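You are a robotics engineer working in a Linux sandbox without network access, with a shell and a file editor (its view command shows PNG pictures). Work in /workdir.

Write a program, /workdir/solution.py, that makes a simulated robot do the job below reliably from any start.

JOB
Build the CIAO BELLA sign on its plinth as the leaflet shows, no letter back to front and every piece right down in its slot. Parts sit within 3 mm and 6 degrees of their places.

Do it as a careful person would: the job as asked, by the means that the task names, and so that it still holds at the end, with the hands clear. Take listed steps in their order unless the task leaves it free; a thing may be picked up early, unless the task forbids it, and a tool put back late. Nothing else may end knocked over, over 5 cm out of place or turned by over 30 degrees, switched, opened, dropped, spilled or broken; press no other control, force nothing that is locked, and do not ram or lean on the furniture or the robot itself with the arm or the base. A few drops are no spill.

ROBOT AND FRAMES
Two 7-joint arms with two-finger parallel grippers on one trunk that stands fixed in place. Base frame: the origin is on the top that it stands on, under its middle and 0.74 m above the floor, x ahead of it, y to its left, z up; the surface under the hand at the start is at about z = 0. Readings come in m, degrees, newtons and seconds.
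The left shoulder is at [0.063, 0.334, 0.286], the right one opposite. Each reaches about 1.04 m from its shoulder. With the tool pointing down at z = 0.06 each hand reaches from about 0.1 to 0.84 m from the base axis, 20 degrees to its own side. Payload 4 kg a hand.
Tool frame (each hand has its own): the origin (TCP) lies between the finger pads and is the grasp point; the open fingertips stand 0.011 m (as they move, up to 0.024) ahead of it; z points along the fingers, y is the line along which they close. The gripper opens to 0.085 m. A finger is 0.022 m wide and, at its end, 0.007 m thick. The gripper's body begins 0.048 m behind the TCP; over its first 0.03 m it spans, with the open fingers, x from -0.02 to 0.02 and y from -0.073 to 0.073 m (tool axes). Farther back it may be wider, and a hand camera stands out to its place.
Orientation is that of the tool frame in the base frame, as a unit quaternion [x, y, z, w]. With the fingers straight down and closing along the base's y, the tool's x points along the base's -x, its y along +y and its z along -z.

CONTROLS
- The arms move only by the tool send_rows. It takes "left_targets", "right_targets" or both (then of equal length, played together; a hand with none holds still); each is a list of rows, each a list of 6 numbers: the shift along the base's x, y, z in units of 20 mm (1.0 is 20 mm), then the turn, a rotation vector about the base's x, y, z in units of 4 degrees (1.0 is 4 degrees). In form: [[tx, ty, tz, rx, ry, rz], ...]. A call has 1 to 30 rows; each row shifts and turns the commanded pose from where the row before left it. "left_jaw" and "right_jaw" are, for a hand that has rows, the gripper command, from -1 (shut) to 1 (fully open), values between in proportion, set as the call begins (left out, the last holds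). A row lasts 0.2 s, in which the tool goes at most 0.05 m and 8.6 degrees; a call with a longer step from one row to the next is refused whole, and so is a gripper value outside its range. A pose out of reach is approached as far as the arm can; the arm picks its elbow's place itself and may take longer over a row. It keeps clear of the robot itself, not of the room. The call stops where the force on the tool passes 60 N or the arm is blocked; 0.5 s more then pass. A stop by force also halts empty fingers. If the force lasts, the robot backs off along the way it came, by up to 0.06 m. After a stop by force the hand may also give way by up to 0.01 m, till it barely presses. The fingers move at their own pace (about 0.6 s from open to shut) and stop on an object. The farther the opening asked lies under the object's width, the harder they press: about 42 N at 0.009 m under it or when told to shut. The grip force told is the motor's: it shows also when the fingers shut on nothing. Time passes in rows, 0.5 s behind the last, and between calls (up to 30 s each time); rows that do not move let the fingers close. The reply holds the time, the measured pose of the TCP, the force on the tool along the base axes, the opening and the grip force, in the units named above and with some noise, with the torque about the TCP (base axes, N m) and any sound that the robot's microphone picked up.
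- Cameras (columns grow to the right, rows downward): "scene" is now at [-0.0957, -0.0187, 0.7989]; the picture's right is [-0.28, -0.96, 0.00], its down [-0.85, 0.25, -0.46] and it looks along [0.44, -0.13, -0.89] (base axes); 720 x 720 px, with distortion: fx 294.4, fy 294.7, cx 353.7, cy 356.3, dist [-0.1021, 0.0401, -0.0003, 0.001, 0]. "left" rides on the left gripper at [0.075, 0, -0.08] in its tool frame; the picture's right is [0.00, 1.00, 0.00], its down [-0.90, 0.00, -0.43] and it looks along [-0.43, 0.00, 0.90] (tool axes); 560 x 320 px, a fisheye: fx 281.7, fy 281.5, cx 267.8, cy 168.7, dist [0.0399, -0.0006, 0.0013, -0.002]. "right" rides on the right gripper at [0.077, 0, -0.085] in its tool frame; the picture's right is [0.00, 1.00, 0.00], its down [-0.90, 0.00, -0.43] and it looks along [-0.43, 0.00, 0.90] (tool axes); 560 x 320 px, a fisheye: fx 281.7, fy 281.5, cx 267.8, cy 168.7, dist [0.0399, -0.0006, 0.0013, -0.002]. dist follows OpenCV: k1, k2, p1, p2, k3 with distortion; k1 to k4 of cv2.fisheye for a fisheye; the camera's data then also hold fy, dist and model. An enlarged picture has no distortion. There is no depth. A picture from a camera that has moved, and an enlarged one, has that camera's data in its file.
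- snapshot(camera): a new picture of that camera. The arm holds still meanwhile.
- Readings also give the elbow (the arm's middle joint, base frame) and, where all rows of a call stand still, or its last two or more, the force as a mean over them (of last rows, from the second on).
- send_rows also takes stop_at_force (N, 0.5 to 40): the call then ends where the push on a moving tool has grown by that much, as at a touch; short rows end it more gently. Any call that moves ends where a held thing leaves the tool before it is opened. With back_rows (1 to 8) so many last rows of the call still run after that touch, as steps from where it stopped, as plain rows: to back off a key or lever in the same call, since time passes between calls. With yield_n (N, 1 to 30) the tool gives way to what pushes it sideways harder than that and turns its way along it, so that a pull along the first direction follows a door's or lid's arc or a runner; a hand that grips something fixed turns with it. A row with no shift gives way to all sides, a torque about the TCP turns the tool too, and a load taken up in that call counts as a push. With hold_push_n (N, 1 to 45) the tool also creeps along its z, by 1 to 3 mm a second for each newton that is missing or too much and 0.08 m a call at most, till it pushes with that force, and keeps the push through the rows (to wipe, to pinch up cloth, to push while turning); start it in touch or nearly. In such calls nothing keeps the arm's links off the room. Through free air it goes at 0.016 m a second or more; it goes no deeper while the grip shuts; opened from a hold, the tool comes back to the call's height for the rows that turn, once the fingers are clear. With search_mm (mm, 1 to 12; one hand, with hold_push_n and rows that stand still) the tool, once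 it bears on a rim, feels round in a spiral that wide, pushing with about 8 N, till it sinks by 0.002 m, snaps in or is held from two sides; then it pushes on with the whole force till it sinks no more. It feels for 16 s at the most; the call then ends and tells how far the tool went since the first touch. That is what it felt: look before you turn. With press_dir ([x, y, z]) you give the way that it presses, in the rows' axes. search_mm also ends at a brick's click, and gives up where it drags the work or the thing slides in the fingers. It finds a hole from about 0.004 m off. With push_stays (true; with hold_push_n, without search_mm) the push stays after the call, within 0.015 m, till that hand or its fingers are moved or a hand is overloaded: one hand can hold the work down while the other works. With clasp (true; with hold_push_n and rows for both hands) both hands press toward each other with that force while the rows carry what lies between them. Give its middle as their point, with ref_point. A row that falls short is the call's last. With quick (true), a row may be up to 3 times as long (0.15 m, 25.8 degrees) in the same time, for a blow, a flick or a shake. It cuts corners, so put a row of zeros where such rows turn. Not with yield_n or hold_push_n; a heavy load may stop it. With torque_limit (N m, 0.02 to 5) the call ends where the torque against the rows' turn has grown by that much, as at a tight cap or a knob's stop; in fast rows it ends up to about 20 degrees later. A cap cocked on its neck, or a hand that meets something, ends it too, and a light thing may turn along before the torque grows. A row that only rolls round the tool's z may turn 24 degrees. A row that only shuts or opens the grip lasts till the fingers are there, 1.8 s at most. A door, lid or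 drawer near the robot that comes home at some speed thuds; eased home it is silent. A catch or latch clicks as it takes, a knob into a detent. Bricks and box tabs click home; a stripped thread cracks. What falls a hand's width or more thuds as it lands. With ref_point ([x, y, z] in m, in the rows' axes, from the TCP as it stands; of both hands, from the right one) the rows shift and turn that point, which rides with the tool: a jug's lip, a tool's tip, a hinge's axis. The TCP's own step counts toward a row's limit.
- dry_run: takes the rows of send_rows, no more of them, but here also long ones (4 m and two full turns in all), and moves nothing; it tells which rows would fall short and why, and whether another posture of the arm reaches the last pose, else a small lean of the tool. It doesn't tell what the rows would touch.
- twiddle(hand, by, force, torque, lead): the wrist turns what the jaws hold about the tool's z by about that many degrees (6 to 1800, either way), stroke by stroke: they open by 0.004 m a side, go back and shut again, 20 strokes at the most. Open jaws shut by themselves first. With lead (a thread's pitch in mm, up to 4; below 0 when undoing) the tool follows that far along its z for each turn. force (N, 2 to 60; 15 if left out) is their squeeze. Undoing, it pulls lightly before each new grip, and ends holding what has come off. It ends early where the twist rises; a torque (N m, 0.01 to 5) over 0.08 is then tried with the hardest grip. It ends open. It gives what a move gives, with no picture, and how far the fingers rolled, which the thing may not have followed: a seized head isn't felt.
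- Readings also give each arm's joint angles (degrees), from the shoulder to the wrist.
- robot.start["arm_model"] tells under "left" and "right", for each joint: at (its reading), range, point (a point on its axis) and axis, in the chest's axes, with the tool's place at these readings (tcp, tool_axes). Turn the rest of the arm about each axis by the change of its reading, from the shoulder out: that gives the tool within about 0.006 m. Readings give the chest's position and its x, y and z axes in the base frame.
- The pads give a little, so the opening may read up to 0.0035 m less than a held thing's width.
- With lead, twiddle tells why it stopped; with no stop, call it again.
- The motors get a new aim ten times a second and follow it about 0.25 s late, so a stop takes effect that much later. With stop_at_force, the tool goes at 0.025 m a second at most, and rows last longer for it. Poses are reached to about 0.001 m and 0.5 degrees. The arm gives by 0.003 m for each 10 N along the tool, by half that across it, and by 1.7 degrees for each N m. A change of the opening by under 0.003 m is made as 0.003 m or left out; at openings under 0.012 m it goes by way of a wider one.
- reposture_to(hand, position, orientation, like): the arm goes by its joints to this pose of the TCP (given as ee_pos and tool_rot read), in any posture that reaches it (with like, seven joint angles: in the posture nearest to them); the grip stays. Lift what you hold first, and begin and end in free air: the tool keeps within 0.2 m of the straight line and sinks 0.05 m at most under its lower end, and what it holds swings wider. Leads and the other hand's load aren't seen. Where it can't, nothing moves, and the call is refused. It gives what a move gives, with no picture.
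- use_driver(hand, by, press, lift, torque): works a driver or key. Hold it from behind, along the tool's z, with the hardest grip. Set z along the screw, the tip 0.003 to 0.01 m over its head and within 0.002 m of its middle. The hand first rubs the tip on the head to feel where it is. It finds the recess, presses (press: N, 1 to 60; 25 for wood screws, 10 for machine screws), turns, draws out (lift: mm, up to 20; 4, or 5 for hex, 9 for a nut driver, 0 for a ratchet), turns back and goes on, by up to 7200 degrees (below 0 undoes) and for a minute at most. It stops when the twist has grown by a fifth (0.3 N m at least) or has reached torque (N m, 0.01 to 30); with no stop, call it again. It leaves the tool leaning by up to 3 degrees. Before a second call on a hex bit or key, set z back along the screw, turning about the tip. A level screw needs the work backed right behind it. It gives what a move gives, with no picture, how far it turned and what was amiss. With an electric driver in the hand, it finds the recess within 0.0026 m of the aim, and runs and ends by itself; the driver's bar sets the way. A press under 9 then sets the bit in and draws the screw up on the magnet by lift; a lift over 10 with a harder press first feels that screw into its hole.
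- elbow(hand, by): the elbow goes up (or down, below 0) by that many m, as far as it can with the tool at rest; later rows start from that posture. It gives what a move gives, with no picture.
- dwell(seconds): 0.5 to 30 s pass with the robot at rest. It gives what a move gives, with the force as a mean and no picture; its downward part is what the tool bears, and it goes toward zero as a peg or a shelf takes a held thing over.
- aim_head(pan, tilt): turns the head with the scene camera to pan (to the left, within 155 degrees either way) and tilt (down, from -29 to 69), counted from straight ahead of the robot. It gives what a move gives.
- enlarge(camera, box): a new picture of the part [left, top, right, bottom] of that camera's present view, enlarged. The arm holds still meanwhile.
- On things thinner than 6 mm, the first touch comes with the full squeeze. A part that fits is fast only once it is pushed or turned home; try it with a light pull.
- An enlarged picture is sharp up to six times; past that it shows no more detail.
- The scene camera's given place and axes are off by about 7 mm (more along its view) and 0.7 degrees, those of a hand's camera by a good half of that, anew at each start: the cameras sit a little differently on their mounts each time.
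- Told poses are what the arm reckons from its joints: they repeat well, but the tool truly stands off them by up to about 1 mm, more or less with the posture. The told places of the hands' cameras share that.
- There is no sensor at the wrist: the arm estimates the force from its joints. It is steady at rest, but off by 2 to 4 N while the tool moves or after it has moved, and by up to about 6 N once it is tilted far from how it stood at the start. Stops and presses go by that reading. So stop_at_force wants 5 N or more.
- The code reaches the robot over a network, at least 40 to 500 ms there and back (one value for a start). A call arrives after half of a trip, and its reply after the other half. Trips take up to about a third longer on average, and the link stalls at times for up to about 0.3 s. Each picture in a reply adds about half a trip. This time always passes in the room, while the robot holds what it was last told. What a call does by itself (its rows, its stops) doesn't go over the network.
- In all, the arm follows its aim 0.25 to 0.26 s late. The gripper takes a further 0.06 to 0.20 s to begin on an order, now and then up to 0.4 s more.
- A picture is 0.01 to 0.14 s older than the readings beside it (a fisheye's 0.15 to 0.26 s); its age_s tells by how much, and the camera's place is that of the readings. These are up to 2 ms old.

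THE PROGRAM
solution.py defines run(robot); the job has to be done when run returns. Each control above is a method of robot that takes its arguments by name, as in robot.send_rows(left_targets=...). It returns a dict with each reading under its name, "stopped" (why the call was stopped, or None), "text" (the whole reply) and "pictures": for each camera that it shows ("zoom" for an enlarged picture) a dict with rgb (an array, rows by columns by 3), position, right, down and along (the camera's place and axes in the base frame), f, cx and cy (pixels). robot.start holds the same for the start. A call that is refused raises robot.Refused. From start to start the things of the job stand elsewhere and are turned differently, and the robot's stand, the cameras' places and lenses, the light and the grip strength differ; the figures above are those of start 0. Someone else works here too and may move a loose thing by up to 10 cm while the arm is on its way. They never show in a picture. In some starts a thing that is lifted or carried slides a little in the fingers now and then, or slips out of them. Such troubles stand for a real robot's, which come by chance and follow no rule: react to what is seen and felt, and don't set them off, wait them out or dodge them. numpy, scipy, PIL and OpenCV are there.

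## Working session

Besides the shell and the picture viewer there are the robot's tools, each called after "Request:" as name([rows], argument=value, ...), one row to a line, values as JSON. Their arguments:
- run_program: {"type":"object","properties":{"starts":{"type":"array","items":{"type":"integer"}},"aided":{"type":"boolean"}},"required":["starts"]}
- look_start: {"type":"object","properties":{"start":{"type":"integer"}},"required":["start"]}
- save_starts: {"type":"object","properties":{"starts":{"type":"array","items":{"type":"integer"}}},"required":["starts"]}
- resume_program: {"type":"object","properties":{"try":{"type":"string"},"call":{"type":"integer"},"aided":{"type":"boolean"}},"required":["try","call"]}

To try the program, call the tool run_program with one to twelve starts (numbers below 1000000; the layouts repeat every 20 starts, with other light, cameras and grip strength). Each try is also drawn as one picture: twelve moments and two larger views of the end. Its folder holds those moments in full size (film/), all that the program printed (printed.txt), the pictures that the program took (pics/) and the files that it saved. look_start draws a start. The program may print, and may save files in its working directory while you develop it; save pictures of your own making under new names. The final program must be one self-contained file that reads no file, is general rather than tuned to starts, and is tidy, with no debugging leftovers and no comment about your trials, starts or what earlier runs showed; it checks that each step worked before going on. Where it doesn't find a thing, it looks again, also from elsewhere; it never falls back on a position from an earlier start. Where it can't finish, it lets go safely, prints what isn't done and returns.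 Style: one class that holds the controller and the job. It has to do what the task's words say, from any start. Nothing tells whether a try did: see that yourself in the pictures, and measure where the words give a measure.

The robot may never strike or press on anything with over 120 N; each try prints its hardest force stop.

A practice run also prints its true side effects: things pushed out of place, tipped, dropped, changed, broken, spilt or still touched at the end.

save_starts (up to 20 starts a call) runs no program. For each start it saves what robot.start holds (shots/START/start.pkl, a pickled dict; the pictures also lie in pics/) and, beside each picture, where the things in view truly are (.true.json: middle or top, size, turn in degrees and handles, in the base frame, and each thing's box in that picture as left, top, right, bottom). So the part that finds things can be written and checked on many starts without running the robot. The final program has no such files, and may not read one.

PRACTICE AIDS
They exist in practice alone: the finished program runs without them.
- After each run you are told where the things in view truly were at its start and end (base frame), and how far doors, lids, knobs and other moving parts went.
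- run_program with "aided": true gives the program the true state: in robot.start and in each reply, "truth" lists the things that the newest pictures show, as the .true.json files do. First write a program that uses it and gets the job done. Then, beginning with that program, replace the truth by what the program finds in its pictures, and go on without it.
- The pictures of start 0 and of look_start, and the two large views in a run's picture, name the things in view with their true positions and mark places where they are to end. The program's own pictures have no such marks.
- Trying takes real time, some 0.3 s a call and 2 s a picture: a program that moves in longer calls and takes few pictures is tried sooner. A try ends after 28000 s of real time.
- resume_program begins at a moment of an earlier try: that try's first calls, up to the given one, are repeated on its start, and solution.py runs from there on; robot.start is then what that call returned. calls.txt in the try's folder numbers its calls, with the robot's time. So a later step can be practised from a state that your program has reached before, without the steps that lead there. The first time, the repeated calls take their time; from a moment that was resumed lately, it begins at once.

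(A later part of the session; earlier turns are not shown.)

```bash
cd /workdir && sed -n 376,632p src/a_geom.py
```

```text
def edge_table(edges):
    """Joins edges into arrays with a row for each point. An edge is (points, its direction, the
    normals of its two faces, the direction away from the body)."""
    names = ("point", "along", "first", "second", "away")
    table = SimpleNamespace(**{
        name: np.vstack([np.broadcast_to(edge[i], edge[0].shape) for edge in edges])
        for i, name in enumerate(names)})
    table.crease = dot(table.first, table.second) < 0.8
    return table


def prism_edges(half, loop, spacing=3 * MM):
    """The edges that a loop in x and z makes when it is drawn out along y."""
    across = np.array([0.0, 1.0, 0.0])
    corners = np.insert(loop, 1, 0, axis=1)
    along = unit(np.roll(corners, -1, axis=0) - corners)
    outward = np.cross(across, along)
    for i, (a, b) in enumerate(zip(corners, np.roll(corners, -1, axis=0))):
        for side in (across, -across):
            points = edge_points(a, b, spacing) + side * half
            yield points, along[i], outward[i], side, outward[i] + side
        if outward[i - 1] @ along[i] < 0:
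            ridge = edge_points(a - across * half, a + across * half, spacing)
            yield ridge, across, outward[i - 1], outward[i], outward[i - 1] + outward[i]


def inside(relief, points):
    """Which points lie in a piece, given the map of its half thickness over x and z."""
    cells = np.rint((points[..., ::2] + 0.04) / RELIEF_CELL).astype(int).clip(0, len(relief) - 1)
    return np.abs(points[..., 1]) < relief[cells[..., 1], cells[..., 0]]


def piece_model(parts, symmetric, pinch):
    """All that vision and planning need to know of one shape."""
    foot = (8.85, [(-24.85, -5.9), (24.85, -5.9), (24.85, 0), (-24.85, 0)])
    prisms = [(half * MM, [np.array(loop) * MM + (0, FOOT[2]) for loop in loops])
              for half, *loops in parts + [foot]]
    relief = np.zeros((480, 480))
    for half, loops in prisms:
        cells = [np.rint((loop + 0.04) / RELIEF_CELL).astype(np.int32) for loop in loops]
        relief = np.maximum(relief, cv2.fillPoly(np.zeros_like(relief), cells, half - 0.3 * MM))
    edges = edge_table([edge for half, loops in prisms for loop in loops
                        for edge in prism_edges(half, loop)])
    covered = inside(relief, edges.point + 0.6 * MM * edges.first - 0.5 * MM * edges.second)
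    tab = np.array([(-0.012, 0), (-0.012, -TAB), (0.012, -TAB), (0.012, 0)])
    outlines = [loops[0] for _, loops in prisms] + [tab]
    rim = np.insert(np.vstack([edge_points(a, b, 0.5 * MM) for loop in outlines
                               for a, b in zip(loop, np.roll(loop, -1, axis=0))]), 1, 0, axis=1)
    body = rim[rim[:, 2] > FOOT[2] + MM]
    solids = [box(IDENTITY, (body[:, 0].min(), -THICKNESS / 2, FOOT[2]),
                  (body[:, 0].max(), THICKNESS / 2, body[:, 2].max())),
              box(IDENTITY, np.multiply(FOOT, (-0.5, -0.5, 0)), np.multiply(FOOT, (0.5, 0.5, 1))),
              box(IDENTITY, (-0.012, -0.006, -TAB), (0.012, 0.006, 0))]
    faces = list(face_grasps(np.array([pinch[0] * MM, 0, pinch[1] * MM + FOOT[2]])))
    return SimpleNamespace(
        prisms=prisms, edges=subset(edges, ~covered), relief=cv2.erode(relief, np.ones((5, 5))),
        solids=solids, skin=skin(solids, 0.01), symmetric=symmetric,
        hull=np.vstack([edges.point, skin(solids[1:], 1)]),
        middle=np.array([0, 0, body[:, 2].max() / 2]), face_grasps=faces,
        other_grasps=[*foot_grasps(), *rim_grasps(rim)])


def rested(model, pose, height=0.0):
    """A pose of a piece, shifted up or down till its lowest point is at a height."""
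    return shift(z=height - moved(pose, model.hull)[:, 2].min()) @ pose


def middle_of(piece):
    return moved(piece.pose, piece.model.middle)


def on_ground(model, pose, expected_error):
    """An estimate of a loose piece, with its error about its middle along the room's axes."""
    return estimate(pose, expected_error, frame(model.middle, pose[:3, :3].T))


def turned(model, a, b):
    """The angle between two poses of a piece, which may look the same from behind."""
    return min(apart(a, b @ turn("z", flip))[1] for flip in (0, 180)[:1 + model.symmetric])


def slid_guesses(tool, grip):
    """Estimates of a held piece: where it was in the fingers, and where it may have slid to."""
    downward = -backed(tool, 1)[:3, 3] + tool[:3, 3]
    for slide, angle in ((0, 0), (7, 0), (14, 0), (7, 9), (7, -9), (14, 9), (14, -9), (21, 0),
                         (-7, 0), (7, 20), (7, -20)):
        pinch = tool @ shift(z=PINCH)
        pose = shift(*slide * MM * downward) @ pinch @ turn("y", angle) @ inv(pinch) @ tool @ grip
        yield estimate(pose, error((4, 0.4, 4), (0.5, 5, 0.5)), inv(grip))


def raised_guesses(seat):
    """Estimates of a piece in a slot: right down, and ever higher."""
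    yield estimate(seat, error(0.1, 0.2))
    for height in (0.004, 0.01, TAB):
        yield estimate(seat @ shift(z=height), error((0.5, 0.5, 3), (1, 2, 1)))


def facing_cost(piece, before, after):
    """The cost of turning an upright letter round so that it shows its other face."""
    is_letter = piece.model.symmetric and piece.colour != "yellow"
    upright = max(lean(before), lean(after)) < 30
    return 8 * (is_letter and upright and before[:3, 0] @ after[:3, 0] < 0.1)


def plan_for(piece, hold, pose, slot, cost):
    """A plan to take a piece with a hold to a pose: in a slot, or with none on the table."""
    cost += apart(piece.pose, pose)[0]
    return SimpleNamespace(piece=piece, hand=hold.hand, grasp=hold.grasp, pose=pose, slot=slot,
                           cost=cost)


def slot_pose(step, index):
    count, y, z = STEPS[step]
    return shift((index - (count - 1) / 2) * SLOT_PITCH, y, z)


def plinth_edges():
    """The rims of the plinth's slots, and those of its edges that stand out against the table."""
    (length, depth), low, high = PLINTH_HALF, STEPS["low"][2], STEPS["high"][2]
    profile = np.array([(-depth, 0), (depth, 0), (depth, high), (RISER_Y, high), (RISER_Y, low),
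                        (-depth, low)])
    edges = [[moved(turn("z", 90), part) for part in edge]
             for edge in prism_edges(length, profile, 8 * MM)]
    up, corners = np.array([0.0, 0.0, 1.0]), [(-1, -1, 0), (1, -1, 0), (1, 1, 0), (-1, 1, 0)]
    for _, slot in LEAFLET_ORDER:
        rim = moved(slot_pose(*slot), np.multiply(corners + corners[:1], (*SLOT_HALF, 0)))
        for a, b in pairwise(rim):
            inward = np.cross(up, unit(b - a))
            edges.append((edge_points(a, b, 3 * MM), unit(b - a), inward, up, inward))
    table = edge_table(edges)
    table.crease = np.all(np.abs(table.point[:, :2]) < np.subtract(PLINTH_HALF, MM), axis=1)
    riser = table.crease & (np.abs(table.point[:, 1] - RISER_Y) < MM)
    return subset(table, ~riser & (table.point[:, 2] > MM))


def plinth_model():
    """The plinth's solids, its edges, and pairs of points of which the first looks whiter."""
    (length, depth), solids, pairs = PLINTH_HALF, [], []
    for step, front, back in (("low", -depth, RISER_Y), ("high", RISER_Y, depth)):
        count, y, z = STEPS[step]
        solids.append(box(IDENTITY, (-length, front, 0), (length, back, z)))
        pairs += [moved(slot_pose(step, index), [(side * 0.018, 0, 0), (side * 0.007, 0, 0)])
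                  for index in range(count) for side in (-1, 1)]
        pairs += [((side * (length - 0.005), y + dy, z), (side * (length + 0.01), y + dy, z))
                  for side in (-1, 1) for dy in (-0.012, 0.012)]
    for x in np.linspace(-0.174, 0.174, 7):
        pairs += [((x, depth - 0.005, STEPS["high"][2]), (x, depth + 0.006, STEPS["high"][2])),
                  ((x, 0.005 - depth, STEPS["low"][2]), (x, -depth - 0.012, 0))]
    return SimpleNamespace(edges=plinth_edges(), solids=solids, pairs=np.array(pairs), relief=None)


def holder_pairs():
    """Pairs of points just within and just without the border of a holder's top."""
    length, depth = HOLDER_HALF
    pairs = []
    for side in (-1, 1):
        pairs += [[(x, side * (depth + offset), HOLDER_TOP) for offset in (-0.005, 0.006)]
                  for x in np.linspace(-0.095, 0.095, 9)]
        pairs += [[(side * (length + offset), y, HOLDER_TOP) for offset in (-0.005, 0.006)]
                  for y in np.linspace(-0.05, 0.05, 6)]
    return np.array(pairs)


def leaflet_pairs():
    """Pairs of points just within and just without the border of the leaning leaflet."""
    pairs = [((side * (LEAFLET_HALF - 0.005), 0, z), (side * (LEAFLET_HALF + 0.007), 0, z))
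             for side in (-1, 1) for z in np.linspace(0.02, LEAFLET_LENGTH - 0.02, 8)]
    for x in np.linspace(-0.19, 0.19, 8):
        pairs += [((x, 0, 0.006), (x, 0, -0.008)),
                  ((x, 0, LEAFLET_LENGTH - 0.006), (x, 0, LEAFLET_LENGTH + 0.008))]
    return moved(turn("x", -LEAFLET_LEAN), pairs)


# Estimates and pictures.

def error(millimetres, degrees):
    """The expected error of a pose along and about its three axes."""
    return np.r_[np.ones(3) * millimetres * MM, np.radians(np.ones(3) * degrees)]


def estimate(pose, expected_error, pivot=IDENTITY):
    """A pose that pictures may correct, by about an error in a pivot frame that rides on it."""
    lever = np.eye(6)
    lever[:3, 3:] = np.cross(pivot[:3, 3], np.eye(3))
    weight = block_diag(pivot[:3, :3].T, pivot[:3, :3].T) @ lever / expected_error[:, None]
    return SimpleNamespace(pose=pose, prior=pose, weight=weight)


def expect(thing, guess):
    vars(thing).update(vars(guess))


def told_pose(picture):
    axes = np.column_stack([picture["right"], picture["down"], picture["along"]])
    return frame(picture["position"], Rotation.from_matrix(axes).as_matrix())


def to_pixels(view, points):
    """Where an undistorted picture shows points that are given in the camera's frame."""
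    return points[..., :2] / np.maximum(points[..., 2:], 1e-3) * view.f + view.centre


def to_rays(view, pixels):
    return np.insert((pixels - view.centre) / view.f, 2, 1, axis=-1)


def sampled(image, pixels, outside=0.0):
    return cv2.remap(image, pixels.astype(np.float32), None, cv2.INTER_LINEAR,
                     borderValue=(outside,) * 3)


def colour_share(rgb, colour, gloss=1.0):
    """How surely each pixel has one of the colours of the job, from 0 to 1. With a gloss, that
    many times paler will do."""
    hue, saturation, value = cv2.split(cv2.cvtColor(rgb, cv2.COLOR_RGB2HSV))
    saturation *= gloss
    share = 0
    for low, high, palest in COLOURS[colour]:
        off = np.abs((hue - (low + high) / 2 + 180) % 360 - 180) - (high - low) / 2
        share = np.maximum(share, ramp(off, 4, -4) * ramp(saturation, palest - 0.05, palest + 0.05))
    return (share * ramp(value, *DARK)).astype(np.float32)


def edge_offsets(profiles, margin, colour, outline):
    """Where in each run of pixels a thing of a colour has its edge, counted from the middle, and
    whether it shows one. The runs lead outward and have a margin at both ends."""
    slope = gaussian_filter1d(profiles, 1.5, axis=1, order=1)[:, margin:-margin]
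    inner, outer = profiles[:, :-2 * margin], profiles[:, 2 * margin:]
    if colour == "white":
        fitting = ramp(inner.min(axis=2) / (inner.max(axis=2) + 1), 0.5, 0.62)
        sharpness, contrast = -slope[..., 2], (inner - outer)[..., 2] / (inner[..., 2] + 20)
    else:
        share = colour_share(profiles, colour)
        own, beyond = share[:, :-2 * margin], share[:, 2 * margin:]
        fitting = own * np.where(outline[:, None], 1 - 0.75 * beyond, beyond)
        sharpness = norm(slope, axis=2)
        contrast = norm(inner - outer, axis=2) / (norm(inner, axis=2) + 30)
    rows, last = np.arange(len(profiles)), slope.shape[1] - 1
    nearness = 1 - 0.5 * np.linspace(-1, 1, last + 1) ** 2
    best = np.argmax(np.maximum(sharpness, 0) * fitting * nearness, axis=1)
    for _ in range(3):
        nearby = np.clip(best[:, None] + (-1, 0, 1), 0, last)
        best = nearby[rows, np.argmax(sharpness[rows[:, None], nearby], axis=1)]
    before, peak, after = (sharpness[rows, np.clip(best + i, 0, last)] for i in (-1, 0, 1))
    exact = best + 0.5 * (after - before) / np.maximum(2 * peak - before - after, 1e-6)
    found = ((fitting * contrast)[rows, best] > 0.035) & (best > 0) & (best < last)
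    return exact.clip(0, last) - last / 2, found


def raised(points, eye, height):
    """Points drawn toward the eye till they are not under a height."""
    share = np.clip((height - points[..., 2:]) / (eye[2] - points[..., 2:]), 0, 1)
    return points + share * (eye - points)
```

```bash
cd /workdir && cat src/e_plan.py src/f_job.py
```

```text
    # Choosing a grasp.

    def stroke_cost(self, hand, low, width, obstacles):
        """What it costs to grip or let go at a pose and rise from it: little where gaps and joints
        have room to spare, and without bound where they have none."""
        if lean(low) < 180 - TOOL_LEAN:
            return np.inf
        poses = [backed(low, share * ARRIVAL) for share in (0, 0.25, 0.55, 1)]
        postures = [self.posture(hand, pose) for pose in poses]
        if any(joints is None for joints in postures):
            return np.inf
        gap = np.inf
        for pose, opening in [(low, width)] + [(pose, width + SPARE) for pose in poses]:
            gap = min(gap, self.clearance(hand, pose, opening, obstacles))
            if gap < 0.002:
                return np.inf
        play = np.delete(np.minimum(postures - JOINT_LOW, JOINT_HIGH - postures), 2, axis=1).min()
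        reach = norm((low[:3, 3] - self.arms[hand].shoulder)[:2])
        return 2 * ramp(gap, 0.008, 0.002) + ramp(play, 15, 0) + reach

    def holds(self, piece, options, grasps):
        """The ways in which a hand can hold a piece in one of some (cost, pose), cheapest first."""
        holds = []
        for hand in HANDS:
            obstacles = self.obstacles(hand, piece)
            for grasp, (cost, pose) in product(grasps, options):
                cost += self.stroke_cost(hand, pose @ grasp.pose, grasp.width, obstacles)
                if cost < np.inf:
                    holds.append(SimpleNamespace(cost=cost + grasp.cost, hand=hand, grasp=grasp,
                                                 pose=pose))
        return sorted(holds, key=lambda hold: hold.cost)

    def seats(self, piece, slot):
        """The (cost, pose) in which a piece reads properly in a slot. A letter that looks the
        same from behind had better keep the face that it shows to the robot."""
        seat = self.seat(slot)
        if not piece.model.symmetric:
            return [(0, seat)]
        return [(facing_cost(piece, piece.pose, option), option)
                for option in (seat, seat @ turn("z", 180))]

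    def free_spots(self, piece):
        """Places in plain view where a piece can be put down, roomy and near ones first."""
        spots = self.spots(0.04, 0.05)
        spots = spots[(spots[:, 0] > 0.13) & (spots[:, 1] > self.table.right + 0.1)
                      & (spots[:, 1] < self.table.left - 0.1)]
        solids = self.thing_solids(self.others(piece)) + self.holder_solids() + self.trunk_solids()
        spots = spots[~hidden(solids, spots, np.array(self.lens["scene"]["position"]))]
        room = distances(stacked(solids), spots).min(axis=0, initial=0.09)
        remoteness = norm(spots - middle_of(piece), axis=1) + norm(spots - (0.3, 0, 0), axis=1)
        taken = []
        for i in np.argsort(0.06 * remoteness - room):
            if room[i] > 0.05 and all(norm(spots[i] - other) > 0.07 for other in taken):
                taken.append(spots[i])
        return taken

    def parkings(self, piece, picks, stances, onward=()):
        """Plans that put a piece down on the table with one of some holds, in one of some
        stances, and so that one of the onward holds can take it from there."""
        obstacles = {hand: self.obstacles(hand, piece) for hand in HANDS}

        def cheapest(holds, pose):
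            upright = (hold for hold in holds if lean(pose @ hold.grasp.pose) > 180 - TOOL_LEAN)
            for hold in islice(upright, 8):
                cost = self.stroke_cost(hold.hand, pose @ hold.grasp.pose, hold.grasp.width,
                                        obstacles[hold.hand])
                if cost < np.inf:
                    return hold.cost + cost, hold
            return np.inf, None

        plans = []
        for count, spot in enumerate(self.free_spots(piece)):
            if plans and count >= 4:
                break
            for stance, angle in product(stances, range(0, 360, 30)):
                pose = shift(*spot) @ turn("z", angle) @ stance @ shift(*-piece.model.middle)
                pose = rested(piece.model, pose)
                first, pick = cheapest(picks, pose)
                second, later = cheapest(onward, pose) if pick and onward else (0, pick)
                if later:
                    cost = 1.5 + first + second + facing_cost(piece, pose, later.pose)
                    plans.append(plan_for(piece, pick, pose, None, cost))
        return plans

    def has_way(self, plan):
        """Whether there is a clear way on which to carry a piece as planned."""
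        hand, piece, grasp = plan.hand, plan.piece, plan.grasp
        start, end = (backed(pose @ grasp.pose, ARRIVAL) for pose in (piece.pose, plan.pose))
        return self.route(hand, start, self.posture(hand, start), self.posture(hand, end),
                          grasp.width, self.obstacles(hand, piece),
                          moved(inv(grasp.pose), piece.model.skin)) is not None

    def best(self, plans):
        """The cheapest few of some plans that can be carried out."""
        cheap = sorted(plans, key=lambda plan: plan.cost)[:10]
        return list(islice(filter(self.has_way, cheap), 3))

    def plans(self, piece, slot):
        """Ways to get a piece into a slot. Where no one grasp does that well, it is stood on the
        table, or else laid where it can be stood up, or else toppled there."""
        model, here = piece.model, [(0, piece.pose)]
        picks = self.holds(piece, here, model.face_grasps)
        puts = self.holds(piece, self.seats(piece, slot), model.face_grasps)
        plans = self.best(
            plan_for(piece, pick, put.pose, slot, pick.cost + put.cost - put.grasp.cost)
            for pick, put in product(picks, puts)
            if pick.hand == put.hand and pick.grasp is put.grasp)
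        if puts and all(plan.cost > DETOUR_COST for plan in plans):
            picks += self.holds(piece, here, model.other_grasps)
            picks.sort(key=lambda hold: hold.cost)
            plans += self.best(self.parkings(piece, picks, [IDENTITY], puts))
        if puts and not plans:
            righting = [SimpleNamespace(cost=grasp.cost, hand=hand, grasp=grasp, pose=IDENTITY)
                        for grasp, hand in product(model.other_grasps, HANDS)
                        if lean(grasp.pose) > 180 - TOOL_LEAN]
            flat = [turn("x", 90), turn("x", -90)]
            askew = [frame((0, 0, 0), piece.pose[:3, :3]) @ turn("x", angle) for angle in (25, -25)]
            plans = (self.best(self.parkings(piece, picks, flat, righting))
                     or self.best(self.parkings(piece, picks, askew)))
        return plans

    # Handling a piece.

    def sight_loose(self, hand, piece):
        """Measures a loose piece with a hand's camera, and makes sure that it is still there."""
        view, pose = self.look(hand, ball(middle_of(piece), 0.065)), piece.pose
        guesses = [(pose, error((6, 6, 1), (0.5, 0.5, 6)))] * is_level(pose) + [(pose, error(6, 8))]
        if lean(pose) < 3:
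            standing = squared(pose, max(TAB, self.support(pose[:3, 3])))
            guesses[0] = standing, error((6, 6, 0.3), (0.2, 0.2, 6))
        self.refit([view], piece, (on_ground(piece.model, *guess) for guess in guesses), 0.1)
        if piece.doubt > LOST_DOUBT:
            self.forget(piece)
            self.scan(self.look(hand))
            self.lose(piece, "is not where it was")

    def sight_plinth(self, close, far, slot):
        """Measures where the plinth is from a hand over a slot. Returns whether it is about where
        it was; if not, it is sought anew."""
        plinth = self.plinth
        expect(plinth, estimate(squared(plinth.pose), error((3, 3, 0.7), (0.15, 0.15, 1)),
                                slot_pose(*slot)))
        self.fit([close], [plinth], [plinth], (6, 4, 3, 2))
        if self.shows_plinth(far) or self.agreement(close, plinth) > 0.75:
            return True
        self.find_plinth(self.overview())
        return False

    def sight_held(self, slot=None):
        """Measures how the held piece sits in the fingers, in which it may have slid, and over a
        slot also where the plinth is. Returns whether the plinth is where it was."""
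        piece, hand = self.held, self.held.hand
        around = ball(middle_of(piece), 0.055)
        if slot:
            around = np.vstack([around, ball(self.seat(slot)[:3, 3], 0.06)])
        close, far = views = [self.look(camera, around) for camera in (hand, "scene")]
        expect(far.error, estimate(IDENTITY, error(2, 0.1)))
        if slot and not self.sight_plinth(close, far, slot):
            return False
        self.refit(views, piece, slid_guesses(self.tool(hand), piece.grip))
        things = [piece, self.plinth] if slot else [piece]
        self.fit(views, things, things + [far.error], (2, 1.5, 1))
        piece.grip = inv(self.tool(hand)) @ piece.pose
        require(piece.doubt < LOST_DOUBT, f"the {piece.kind} sits amiss in the fingers")
        return True

    def approach(self, plan):
        """Brings a hand over its grasp. Returns whether it is there and can go down to it."""
        pose = plan.piece.pose @ plan.grasp.pose
        goal = self.posture(plan.hand, backed(pose, APPROACH))
        return (goal is not None and self.send(plan.hand, goal, plan.grasp.width + SPARE)
                and self.in_reach(plan.hand, [pose]))

    def take(self, plan):
        """Grips a piece and lifts it."""
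        hand, piece, grasp = plan.hand, plan.piece, plan.grasp
        self.sight_loose(hand, piece)
        low = piece.pose @ grasp.pose
        require(self.clearance(hand, low, grasp.width + SPARE, self.obstacles(hand, piece)) > 0,
                f"there is no room for the fingers at the {piece.kind}")
        self.slide(hand, backed(low, APPROACH))
        if self.slide(hand, low, stop_at_force=10):
            self.lose(piece, "is out of the fingers' reach, for they met something")
        self.sight_loose(hand, piece)
        distance, angle = apart(low, piece.pose @ grasp.pose)
        require(distance < 0.005 and angle < 8, f"the {piece.kind} has moved")
        self.follow(hand, [piece.pose @ grasp.pose] * 2)
        self.stay(hand, 0)
        if abs(self.opening(hand) - grasp.width + 0.001) > 0.004:
            self.lose(piece, "is not between the fingers as it should be")
        self.held, piece.hand, piece.grasp, piece.grip = piece, hand, grasp, inv(grasp.pose)
        lift = [backed(self.aim[hand], z * MM) for z in (3, 9, 18, 30, 50, 75, 96)]
        require(not self.follow(hand, lift), f"the {piece.kind} does not come along")

    def carry(self, pose):
        """Takes the held piece to high over a pose."""
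        piece = self.held
        goal = self.posture(piece.hand, backed(pose @ inv(piece.grip), ARRIVAL))
        require(goal is not None and self.travel(piece.hand, goal),
                f"there is no clear way for the {piece.kind}")

    def let_go(self, hand):
        """Opens the fingers a little and rises."""
        self.held = None
        self.stay(hand, self.opening(hand) + SPARE + 0.001)
        self.slide(hand, backed(self.aim[hand], APPROACH), 0.015)

    def line_up(self, slot, over):
        """Brings the held piece to just over its slot. Returns whether it is there, in line."""
        piece, hand = self.held, self.held.hand
        opening, obstacles = piece.grasp.width + SPARE, self.obstacles(hand, piece)
        for _ in range(3):
            require(self.clearance(hand, over(0), opening, obstacles) > -0.001,
                    f"there is no room for the fingers at the {piece.kind}'s slot")
            high = over(max(self.aim[hand][2, 3] - over(0)[2, 3], HOVER))
            stopped = self.follow(hand, line(self.aim[hand], high) + line(high, over(HOVER), 0.02))
            require(not stopped, f"the {piece.kind} met something on its way down")
            if not self.sight_held(slot):
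                return False
            distance, angle = apart(self.tool(hand), over(HOVER))
            if distance < 0.003 and angle < 2:
                break
        return not self.slide(hand, over(TAB + 0.003), 0.01)

    def push_home(self, slot, over):
        """Lowers the held piece into its slot, feeling round for that if need be, and presses it
        down. Returns whether it is seen to be seated; if not, it is drawn out again."""
        piece, hand = self.held, self.held.hand
        self.slide(hand, over(-0.002), 0.004, stop_at_force=6)
        self.stay(hand, hold_push_n=10, press_dir=[0, 0, -1])
        if self.tool(hand)[2, 3] - over(0)[2, 3] > 0.006:
            self.stay(hand, hold_push_n=12, press_dir=[0, 0, -1], search_mm=3)
        if self.sight_held(slot) and self.is_seated(piece, slot):
            return True
        self.slide(hand, shift(z=HOVER) @ self.aim[hand], 0.01)
        return False

    def insert(self, plan):
        """Sets the held piece right down into its slot."""
        piece, slot = self.held, plan.slot
        seat = inv(self.plinth.pose) @ plan.pose

        def over(height):
            return shift(z=height) @ self.plinth.pose @ seat @ inv(piece.grip)

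        for _ in range(3):
            self.carry(self.plinth.pose @ seat)
            if self.sight_held(slot) and self.line_up(slot, over) and self.push_home(slot, over):
                piece.slot = slot
                self.let_go(piece.hand)
                return
        raise RuntimeError(f"the {piece.kind} does not go into its slot")

    def set_down(self, plan):
        """Puts the held piece down on the table."""
        piece, hand = self.held, self.held.hand
        self.carry(plan.pose)
        self.sight_held()
        for _ in range(3):
            low = rested(piece.model, plan.pose) @ inv(piece.grip)
            if self.aim[hand][2, 3] > low[2, 3] + 0.03:
                self.follow(hand, line(self.aim[hand], backed(low, ARRIVAL))
                            + line(backed(low, ARRIVAL), backed(low, 0.025), 0.025))
            touched = self.slide(hand, shift(z=-0.005) @ low, 0.004, stop_at_force=7)
            self.sight_held()
            if touched and moved(piece.pose, piece.model.hull)[:, 2].min() < 0.004:
                break
        piece.pose = rested(piece.model, frame(piece.pose[:3, 3], plan.pose[:3, :3]))
        self.let_go(hand)

    def put_aside(self):
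        """Stands the held piece on the table, or else puts it there as it is held."""
        piece = self.held
        self.slide(piece.hand, backed(self.aim[piece.hand], 0.03), 0.01)
        grasp = SimpleNamespace(pose=inv(piece.grip), width=piece.grasp.width)
        hold = [SimpleNamespace(cost=0, hand=piece.hand, grasp=grasp, pose=piece.pose)]
        plans = (self.parkings(piece, hold, [IDENTITY])
                 or self.parkings(piece, hold, [frame((0, 0, 0), piece.pose[:3, :3])]))
        require(plans, f"there is no free place for the {piece.kind}")
        self.set_down(min(plans, key=lambda plan: plan.cost))

    def lower_blindly(self):
        """Lowers the held piece onto whatever is under it."""
        piece, hand = self.held, self.held.hand
        floor = rested(piece.model, piece.pose, -0.005) @ inv(piece.grip)
        self.slide(hand, floor, 0.005, stop_at_force=7)
        self.forget(piece)
        self.let_go(hand)

    def free_hands(self):
        """Puts down what is held, and takes the hands up out of tight places."""
        for way in (self.put_aside, self.lower_blindly):
            with suppress(RuntimeError, self.robot.Refused):
                if self.held:
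                    way()
        for hand in HANDS:
            with suppress(RuntimeError, self.robot.Refused):
                if self.aim[hand][2, 3] < 0.18:
                    self.let_go(hand)

    # The job.

    def get_ready(self):
        """Clears the view, and learns the lie of the table and how the cameras sit."""
        self.robot.aim_head(pan=0, tilt=65)
        for hand in HANDS:
            self.slide(hand, shift(z=max(0, 0.35 - self.aim[hand][2, 3])) @ self.aim[hand])
        for hand in HANDS:
            self.rest(hand)
        self.survey()
        self.calibrate()
        self.take_stock()
        self.seek(KINDS)

    def move_piece(self, kind, slot):
        """Takes a piece of a kind into a slot, or a stage nearer to it. Of two, one that has
        fallen or stands on the plinth goes first, for it may be in the way."""
        def rank(plan):
            astray = lean(plan.piece.pose) > 10 or plan.piece.pose[2, 3] > STEPS["low"][2]
            return not astray, plan.cost

        self.seek([kind])
        if self.is_filled(slot):
            return
        require(self.loose(kind), f"the {kind} is not to be found")
        plans = sorted((plan for piece in self.loose(kind) for plan in self.plans(piece, slot)),
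                       key=rank)
        plan = next(filter(self.approach, plans), None)
        require(plan, f"no hand can get at the {kind}")
        plan.grasp.cost += 1  # stays if this goes wrong, so that other grasps get their turn
        self.take(plan)
        if plan.slot:
            self.insert(plan)
        else:
            self.set_down(plan)
        plan.grasp.cost -= 1

    def attempt(self, step, *arguments):
        """Does a step, and frees the hands if it goes wrong. Returns whether it went well."""
        try:
            step(*arguments)
        except (RuntimeError, self.robot.Refused) as trouble:
            print(f"Setback: {trouble}.")
            self.free_hands()
            return False
        return True

    def succeeds(self, step):
        return any(self.attempt(step) for _ in range(3))

    def build(self):
        """Works on the first empty slot in the leaflet's order, after a fresh look each time."""
        tries, ready = Counter(), self.succeeds(self.get_ready)
        while (checked := ready and self.succeeds(self.take_stock)):
            empty = [(kind, slot) for kind, slot in LEAFLET_ORDER if not self.is_filled(slot)]
            kind, slot = next((step for step in empty if tries[step] < PATIENCE), (None, None))
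            if kind is None:
                break
            tries[kind, slot] += 1 if self.attempt(self.move_piece, kind, slot) else 2
        self.report(checked)

    def report(self, checked):
        undone = [] if checked else ["the last look at the sign"]
        undone += [f"the {kind} in slot {index + 1} of the {step} step"
                   for kind, (step, index) in LEAFLET_ORDER if not self.is_filled((step, index))]
        print(f"Not done: {', '.join(undone)}." if undone else "The sign is built.")


def run(robot):
    SignBuilder(robot).build()
```

```bash
cd /workdir && cat src/d_search.py; cat dev/harness.py
```

```text
    # Taking stock.

    def forget(self, piece):
        self.pieces = self.others(piece)

    def lose(self, piece, how):
        """Gives up on what is known of a piece, and on the step in hand."""
        self.forget(piece)
        self.lost_at = middle_of(piece)
        raise RuntimeError(f"the {piece.kind} {how}")

    def loose(self, kind):
        return [piece for piece in self.pieces
                if piece.kind == kind and piece.sure and piece.slot is None]

    def missing(self):
        return KINDS - Counter(piece.kind for piece in self.pieces if piece.sure)

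    def is_filled(self, slot):
        return any(piece.slot == slot for piece in self.pieces)

    def is_seated(self, piece, slot, tolerance=0.0045):
        seat = self.seat(slot)
        return apart(seat, piece.pose)[0] < tolerance and turned(piece.model, seat, piece.pose) < 5

    def patches(self, view):
        """The (colour, spot) of patches on the table that no known piece accounts for."""
        size, eye = len(view.rgb), self.eye(view)
        unexplained = np.ones((size, size), np.uint8)
        for piece in self.pieces:
            depth = moved(inv(eye), piece.pose[:3, 3])[2]
            if depth > 0.08:
                shape = silhouette(piece.model, inv(eye) @ piece.pose, view, size)
                unexplained[grown(shape, int(4 * MM * view.f / depth) + 2) > 0] = 0
        for colour in PIECE_COLOURS:
            mask = unexplained * (colour_share(view.rgb, colour) > 0.6)
            _, labels, stats, _ = cv2.connectedComponentsWithStats(mask)
            areas = stats[:, cv2.CC_STAT_AREA]
            thickness = cv2.distanceTransform(mask, cv2.DIST_L2, 3)
            for label in np.flatnonzero(areas[1:] > 15) + 1:
                core = np.unravel_index(np.argmax(thickness * (labels == label)), mask.shape)
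                ray = (self.at_height(view, np.flip(core), z) for z in np.arange(0.13, 0.02, -0.01))
                spot = next(point for point in ray if point[2] < self.support(point) + 0.035)
                pixel = moved(inv(eye), spot)[2] / view.f
                if (areas[label] * pixel ** 2 > 150 * MM ** 2 and thickness[core] * pixel > 3.5 * MM
                        and pixel < 4 * MM and -0.12 < spot[0] < self.table.far
                        and self.table.right < spot[1] < self.table.left
                        and self.in_sight(view, spot[None])[0]):
                    yield colour, spot

    def identify(self, view, spot, colour):
        """Adds the piece that a patch of colour most likely is. It is sure if no other piece or
        pose suits the picture nearly as well, and a leaning one only when seen from close by."""
        candidates = []
        for attitude in ATTITUDES:
            kinds = self.missing() if attitude == "leaning" else KINDS
            if all(piece.doubt > CLEAR_DOUBT for piece in candidates):
                candidates += self.recognise(
                    view, spot, [kind for kind in kinds if kind.startswith(colour)], attitude)
        if not candidates:
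            return
        best = min(candidates, key=lambda piece: piece.doubt)
        rivals = [piece.doubt - 0.07 for piece in candidates
                  if piece.kind != best.kind or turned(best.model, piece.pose, best.pose) > 25]
        best.sure = (best.doubt < min([SURE_DOUBT] + rivals) and best.shown > 0.6
                     and (is_level(best.pose) or view.camera in HANDS))
        if best.sure and self.loose(best.kind) and not self.missing()[best.kind]:
            self.forget(self.loose(best.kind)[0])
        for kind, slot in LEAFLET_ORDER:
            if best.sure and kind == best.kind and self.is_seated(best, slot):
                best.slot = slot
        self.pieces.append(best)

    def scan(self, wide):
        """Compares a wide picture with the pieces known: forgets those that are gone, and takes
        a closer look at whatever is new."""
        for piece in self.pieces:
            if self.in_sight(wide, middle_of(piece)[None])[0]:
                misfit, shown = self.misfit(wide, piece)
                if misfit > 0.5 and shown > 0.4:
                    self.forget(piece)
        tried, close = [], None
        for _ in range(2 * len(LEAFLET_ORDER)):
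            fresh = ((colour, spot) for colour, spot in self.patches(wide)
                     if all(norm(spot - other) > 0.025 for other in tried))
            colour, spot = next(fresh, (None, None))
            if colour is None:
                return
            tried.append(spot)
            if close is None or not self.in_frame(close, ball(spot, 0.05)).all():
                close = self.look(wide.camera, ball(spot, 0.11))
            self.identify(close, spot, colour)

    def vantages(self, hand, target, azimuth):
        """Postures from which a hand's camera sees a point, from as near to a side as may be."""
        obstacles, blocking = self.obstacles(hand), self.trunk_solids() + self.thing_solids()
        for aside, elevation, distance in product(
                (0, 25, -25, 50, -50), (55, 68, 40, 80), (0.24, 0.33)):
            camera = (shift(*target) @ turn("z", azimuth + aside - 90) @ turn("x", 90 + elevation)
                      @ shift(z=-distance))
            pose = camera @ inv(self.camera_mount[hand])
            joints = self.posture(hand, pose)
            if (joints is not None and not hidden(blocking, target[None], camera[:3, 3])[0]
                    and self.clearance(hand, pose, self.opening(hand), obstacles) > 0.02):
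                yield joints

    def go_and_see(self, hands, target, azimuths):
        """Brings a hand's camera to where it sees a point. Returns the hand, or None."""
        for hand, azimuth in product(hands, azimuths):
            goals = islice(self.vantages(hand, target, azimuth), 3)
            if any(self.send(hand, goal) for goal in goals):
                return hand
        return None

    def inspect(self, target, azimuths, piece=None):
        """Looks round a point with the nearer hand, afresh at a piece that is in doubt. Returns
        the picture, or None."""
        hand = self.go_and_see(HANDS if target[1] > 0 else HANDS[::-1], target, azimuths)
        if hand is None:
            return None
        self.forget(piece)
        view = self.look(hand, ball(target, 0.16))
        self.scan(view)
        return view

    def overview(self):
        table = self.table
        return self.look("scene", list(product((0, table.far), (table.left, table.right), [0])))

    def survey(self):
        """Looks over the table with the scene camera while both arms are out of the way. Returns
        a close picture of the plinth."""
        require(all([self.rest(hand) for hand in HANDS]), "an arm could not get out of the way")
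        if self.table is None:
            self.find_table(self.look("scene"))
        self.wide = self.overview()
        close = self.plinth and self.plinth_view()
        if not (close and self.shows_plinth(close)):
            close = self.find_plinth(self.wide)
        self.find_leaflet(self.wide)
        self.find_holders(self.wide)
        return close

    def check_seated(self, view, piece):
        """Counts a piece as loose if a picture shows that it is not right down in its slot."""
        self.judge([view], piece)
        if piece.doubt > CLEAR_DOUBT and piece.shown > 0.5:
            slot, piece.slot = piece.slot, None
            self.refit([view], piece, raised_guesses(piece.pose))
            if piece.doubt > LOST_DOUBT:
                self.forget(piece)
            elif self.is_seated(piece, slot, 0.003):
                piece.slot = slot

    def take_stock(self):
        """Checks what has been built, and finds what has moved or is new."""
        close = self.survey()
        if self.agreement(close, self.plinth) > FAIR_AGREEMENT:
            for piece in self.seated():
                self.check_seated(close, piece)
        self.scan(self.wide)

    def seek(self, kinds):
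        """While a piece of some kinds lacks, the hands look at whatever is in doubt, and then
        into the places that no picture has shown."""
        def lacking(colour=""):
            return any(self.missing()[kind] for kind in kinds if kind.startswith(colour))

        def clear_up_doubts():
            for aside in (20, -35, 90):
                for piece in self.pieces:
                    if (not piece.sure and lacking(piece.colour)
                            and any(piece is known for known in self.pieces)):
                        sides = heading(piece.pose) + aside + np.array([90, -90])
                        self.inspect(middle_of(piece), sides, piece)

        for hand in HANDS:
            if lacking():
                self.scan(self.look(hand))
        clear_up_doubts()
        unseen = self.spots(0.05, 0.02)
        unseen = np.vstack([self.lost_at, unseen[~self.in_sight(self.wide, unseen, self.pieces)]])
        for _ in range(12):
            if not lacking() or len(unseen) == 0:
                break
            target = np.r_[unseen[0, :2], self.support(unseen[0]) + 0.03]
            view = self.inspect(target, (180, 90, -90, 0))
            reach = norm((unseen - target)[:, :2], axis=1)
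            unseen = unseen[np.argsort(reach)][np.sort(reach) > 0.06]
            if view:
                unseen = unseen[~self.in_sight(view, unseen)]
                clear_up_doubts()
        if not self.missing():
            self.pieces = [piece for piece in self.pieces if piece.sure]

    def spots(self, pitch, room):
        """Points just over the bare table that have some room round them."""
        xs = np.arange(-0.06, self.table.far, pitch)
        ys = np.arange(self.table.right + 0.02, self.table.left, pitch)
        spots = np.array(list(product(xs, ys, [TAB])))
        solids = self.thing_solids() + self.holder_solids() + self.trunk_solids()
        return spots[distances(stacked(solids), spots).min(axis=0) > room]

    # Learning how the cameras sit.

    def register(self, view):
        """Shifts a picture's own error so that it shows the plinth where that is thought to be."""
        plinth, self.plinth = self.plinth, None
        middle, guesses = plinth.pose[:2, 3], []
        for height in np.linspace(-0.024, 0.024, 7):
            pose, _ = self.best_place(
                view, plinth.model.pairs + (0, 0, height), middle - 0.04, middle + 0.04,
                heading(plinth.pose) + np.arange(-2, 3), 0.002)
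            guess = SimpleNamespace(**vars(plinth))
            expect(guess, estimate(shift(z=height) @ pose, error(10, 1)))
            self.fit([view], [guess], [guess], (4, 3, 2, 1.2, 1.2))
            guesses.append(guess)
        seen = max(guesses, key=lambda guess: self.agreement(view, guess))
        view.error.pose = inv(self.eye(view)) @ plinth.pose @ inv(seen.pose) @ self.eye(view)
        self.plinth = plinth
        return view

    def calibrate(self):
        """Corrects the cameras' poses by pictures of the plinth taken from several sides."""
        level = squared(self.plinth.pose)
        expect(self.plinth, estimate(level, error((15, 15, 0.5), (0.1, 0.1, 3))))
        views = [self.register(self.plinth_view())]
        for hand in HANDS:
            for x, azimuths in ((0.05, (-35, 35)), (-0.06, (-90, 90)), (0, (-145, 145))):
                target = moved(level, (x, 0, 0.1))
                if self.go_and_see([hand], target, np.add(azimuths, heading(level))):
                    views.append(self.register(self.look(hand, ball(target, 0.14))))
            self.rest(hand)
        again = self.plinth_view()
        again.error = views[0].error
        require(self.agreement(again, self.plinth) > 0.7, "the plinth has moved")
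        views = [view for view in views if self.agreement(view, self.plinth) > 0.7]
        require({view.camera for view in views} == set(self.camera_error),
                "a camera does not see the plinth")
        errors = [*self.camera_error.values(), *(view.error for view in views)]
        self.fit(views, [self.plinth], [self.plinth, *errors], (3, 2, 1.5, 1))


# ---------------------------------------------------------------- development harness
import pickle as _pk, time as _time, os as _os, functools as _ft, traceback as _tb, random as _rnd
np.set_printoptions(precision=3, suppress=True, linewidth=170)
_os.makedirs('dbg', exist_ok=True)
_S = SimpleNamespace(b=None, n=0, t0=_time.time(), calls=0, cpu0=_time.process_time(), views=[], rgb={}, truth=None, limit=1500)
_print = print; _LOG = open('log.txt', 'w')
def _log(*a): _print('[%d %.0fs]' % (_S.calls, _S.b.state.get('clock', 0)), *a, flush=True, file=_LOG)
def print(*a): _log(*a); _print(*a, flush=True)
def _p(pose): return '(%.1f %.1f %.1f h%.1f l%.1f)' % (*(pose[:3, 3] * 1e3), heading(pose), lean(pose))
def _pc(p): return '%s%s %s d%.2f s%.2f' % (p.kind, '' if p.sure else '?', _p(p.pose), getattr(p, 'doubt', -1), getattr(p, 'shown', -1))
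class _Abort(Exception): pass
class _Robot:
    def __init__(s, r): s._r = r; s.start = r.start; s.Refused = r.Refused
    def __getattr__(s, name):
        def call(**k):
            _S.calls += 1
            if _S.b and _S.b.state['clock'] > _S.limit: raise _Abort('time limit of the harness')
            try: r = getattr(s._r, name)(**k)
            except s.Refused as e: _log('REFUSED', name, e); raise
            if name == 'dry_run' and 'fall short' in r['text']: _log('dry', r['text'][:260])
            if r.get('stopped') and 'changed by as much' not in r['stopped']: _log('stop:', r['stopped'][:110])
            if 'truth' in r: _S.truth = r['truth']
            return r
        return call
def _dump(b, tag, **more):
    _S.n += 1
    d = {k: v for k, v in vars(b).items() if k not in ('robot', 'skins', 'models', 'arms', 'wide')}
    d['state'] = {k: v for k, v in b.state.items() if k != 'pictures'}
    d['lens'] = {c: {k: v for k, v in l.items() if k != 'rgb'} for c, l in b.lens.items()}
    models = {id(m): s for s, m in b.models.items()}
    class P(_pk.Pickler):
        def persistent_id(s, o):
            if id(o) in models: return ('model', models[id(o)])
            if isinstance(o, np.ndarray) and o.ndim == 3 and id(o) in _S.rgb: return ('rgb', _S.rgb[id(o)][0])
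            for v in _S.views:
                if o is v.grey: return ('grey', _S.rgb[id(v.rgb)][0])
    with open('dbg/%03d_%s.pkl' % (_S.n, tag), 'wb') as f: P(f).dump((d, more))
def _wrap(name):
    def deco(f):
        old = getattr(SignBuilder, name)
        setattr(SignBuilder, name, lambda self, *a, **k: f(self, _ft.partial(old, self, *a, **k), *a, **k))
    return deco
@_wrap('look')
def _(b, go, *a, **k):
    v = go(); v.call = _S.calls; name = 'v%03d' % _S.calls
    cv2.imwrite('dbg/%s.png' % name, v.rgb[..., ::-1].round().astype(np.uint8))
    _S.rgb[id(v.rgb)] = (name, v.rgb); _S.views = _S.views[-8:] + [v]
    for key in [k for k in _S.rgb if not any(id(w.rgb) == k for w in _S.views)]: del _S.rgb[key]
    _dump(b, 'look%03d' % _S.calls, view=v, truth=_S.truth)
    return v
@_wrap('recognise')
def _(b, go, view, spot, kinds, att):
    r = sorted(go(), key=lambda p: p.doubt)
    if r and (r[0].doubt > CLEAR_DOUBT or att != 'upright'): _log('  rec', att, view.camera, view.call, spot, ' | '.join('%s h%.0f l%.0f d%.2f' % (p.kind, heading(p.pose), lean(p.pose), p.doubt) for p in r[:3]))
    return r
@_wrap('identify')
def _(b, go, view, *a):
    old = list(b.pieces); go(); new = [p for p in b.pieces if not any(p is o for o in old)]
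    _log('  +', view.camera, *[_pc(p) + ' %s' % (p.slot or '',) for p in new])
    if new and not (new[0].sure and lean(new[0].pose) < 3): _dump(b, 'ident', piece=new[0], views=[view], args=a)
@_wrap('forget')
def _(b, go, p):
    if p is not None: _log('  forget', _pc(p))
    go()
@_wrap('anywhere')
def _(b, go, view, pairs, *a):
    r = go(); _S.any = getattr(_S, 'any', []) + ['%s %.2f' % (_p(r[0]), r[1])]; return r
@_wrap('survey')
def _(b, go):
    _S.any = []
    try: return go()
    finally: _log('survey', *_S.any)
@_wrap('inspect')
def _(b, go, target, *a):
    _log('inspect', target); return go()
@_wrap('calibrate')
def _(b, go):
    _log('table', b.table, 'plinth', _p(b.plinth.pose)); go()
    _log('calibrated', _p(b.plinth.pose), *['%s %s' % (c, (to_twist(e.pose) * 1e3).round(1)) for c, e in b.camera_error.items()])
    V = _S.views[-8:]; _log('   ', *['%s %.2f' % (v.camera[0], b.agreement(v, b.plinth)) for v in V]); _dump(b, 'cal', views=V)
@_wrap('plans')
def _(b, go, piece, slot):
    t = _time.process_time(); r = go()
    if not r or _time.process_time() - t > 4: _log('plans', len(r), 'cpu %.0f' % (_time.process_time() - t), _pc(piece)); _dump(b, 'plans', piece=piece, slot=slot, views=_S.views[-1:])
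    return r
@_wrap('has_way')
def _(b, go, plan):
    r = go()
    if not r: _log('no way', plan.hand)
    return r
@_wrap('approach')
def _(b, go, plan):
    r = go(); _log('APPROACH', r, _pc(plan.piece), plan.hand, 'lean %.0f w%.0f cost %.1f' % (180 - lean(plan.piece.pose @ plan.grasp.pose), plan.grasp.width * 1e3, plan.cost), plan.slot or _p(plan.pose), b.joints(plan.hand).round()); return r
@_wrap('travel')
def _(b, go, hand, goal, *a):
    r = go()
    if not r: _log('travel failed', hand, goal.round(), b.joints(hand).round(), _p(b.tool(hand))); _dump(b, 'travel', hand=hand, goal=goal, views=_S.views[-1:])
    return r
@_wrap('reposture')
def _(b, go, hand, goal):
    q = b.joints(hand); r = go(); _log('reposture', hand, r, q.round(), '->', goal.round()); return r
@_wrap('sight_loose')
def _(b, go, hand, piece):
    old = piece.pose
    try: go()
    finally: _log('  loose', _pc(piece), 'moved', (to_twist(inv(old) @ piece.pose)[:3] * 1e3).round(1)); _dump(b, 'loose', piece=piece, views=_S.views[-1:], old=old)
@_wrap('sight_held')
def _(b, go, slot=None):
    piece = b.held; hand = piece.hand; old = piece.grip; pl = b.plinth.pose
    try: return go()
    finally:
        d = to_twist(inv(old) @ inv(b.tool(hand)) @ piece.pose); t = ''
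        if slot:
            t = 'in slot %s plinth moved %s agree %s' % (_p(inv(b.seat(slot)) @ piece.pose), (to_twist(inv(pl @ slot_pose(*slot)) @ b.seat(slot))[:3] * 1e3).round(1), np.round([b.agreement(v, b.plinth) for v in _S.views[-2:]], 2))
        _log('  held d%.2f slid' % getattr(piece, 'doubt', -1), (d[:3] * 1e3).round(1), np.degrees(d[3:]).round(1), t); _dump(b, 'held', piece=piece, views=_S.views[-2:], slot=slot, hand=hand, old=old)
@_wrap('follow')
def _(b, go, hand, path, opening=None, **o):
    t = b.state['clock']; r = go()
    if (o and (r or 'hold_push_n' in o or o['stop_at_force'] != 10)) or opening == 0: _log('  follow', *o.values(), 'STOP' * bool(r), 'off', ((b.tool(hand) - path[-1])[:3, 3] * 1e3).round(1), 'F', b.state[hand + '_ft_force'], 'w', b.opening(hand), b.state[hand + '_finger_force'], '%.1fs' % (b.state['clock'] - t))
    return r
@_wrap('take_stock')
def _(b, go):
    _S.chk = []; go()
    if _S.chk: _log('  check', *_S.chk)
@_wrap('check_seated')
def _(b, go, view, p):
    s = p.slot; go(); _S.chk.append('%s%.2f' % (p.kind.split()[1][0], p.doubt))
    if not p.slot: _log('  UNSEATED', _pc(p), _p(inv(b.seat(s)) @ p.pose)); _dump(b, 'check', views=[view], piece=p)
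@_wrap('shows_plinth')
def _(b, go, view):
    r = go()
    if not r: _log('  plinth not shown %.2f' % b.agreement(view, b.plinth))
    return r
def experiment(b): b.build()
def run(robot):
    b = _S.b = SignBuilder(_Robot(robot))
    try: experiment(b)
    except Exception: _log(_tb.format_exc()); print(_tb.format_exc()[-330:])
    print('real %.0f s, cpu %.0f s' % (_time.time() - _S.t0, _time.process_time() - _S.cpu0))
```

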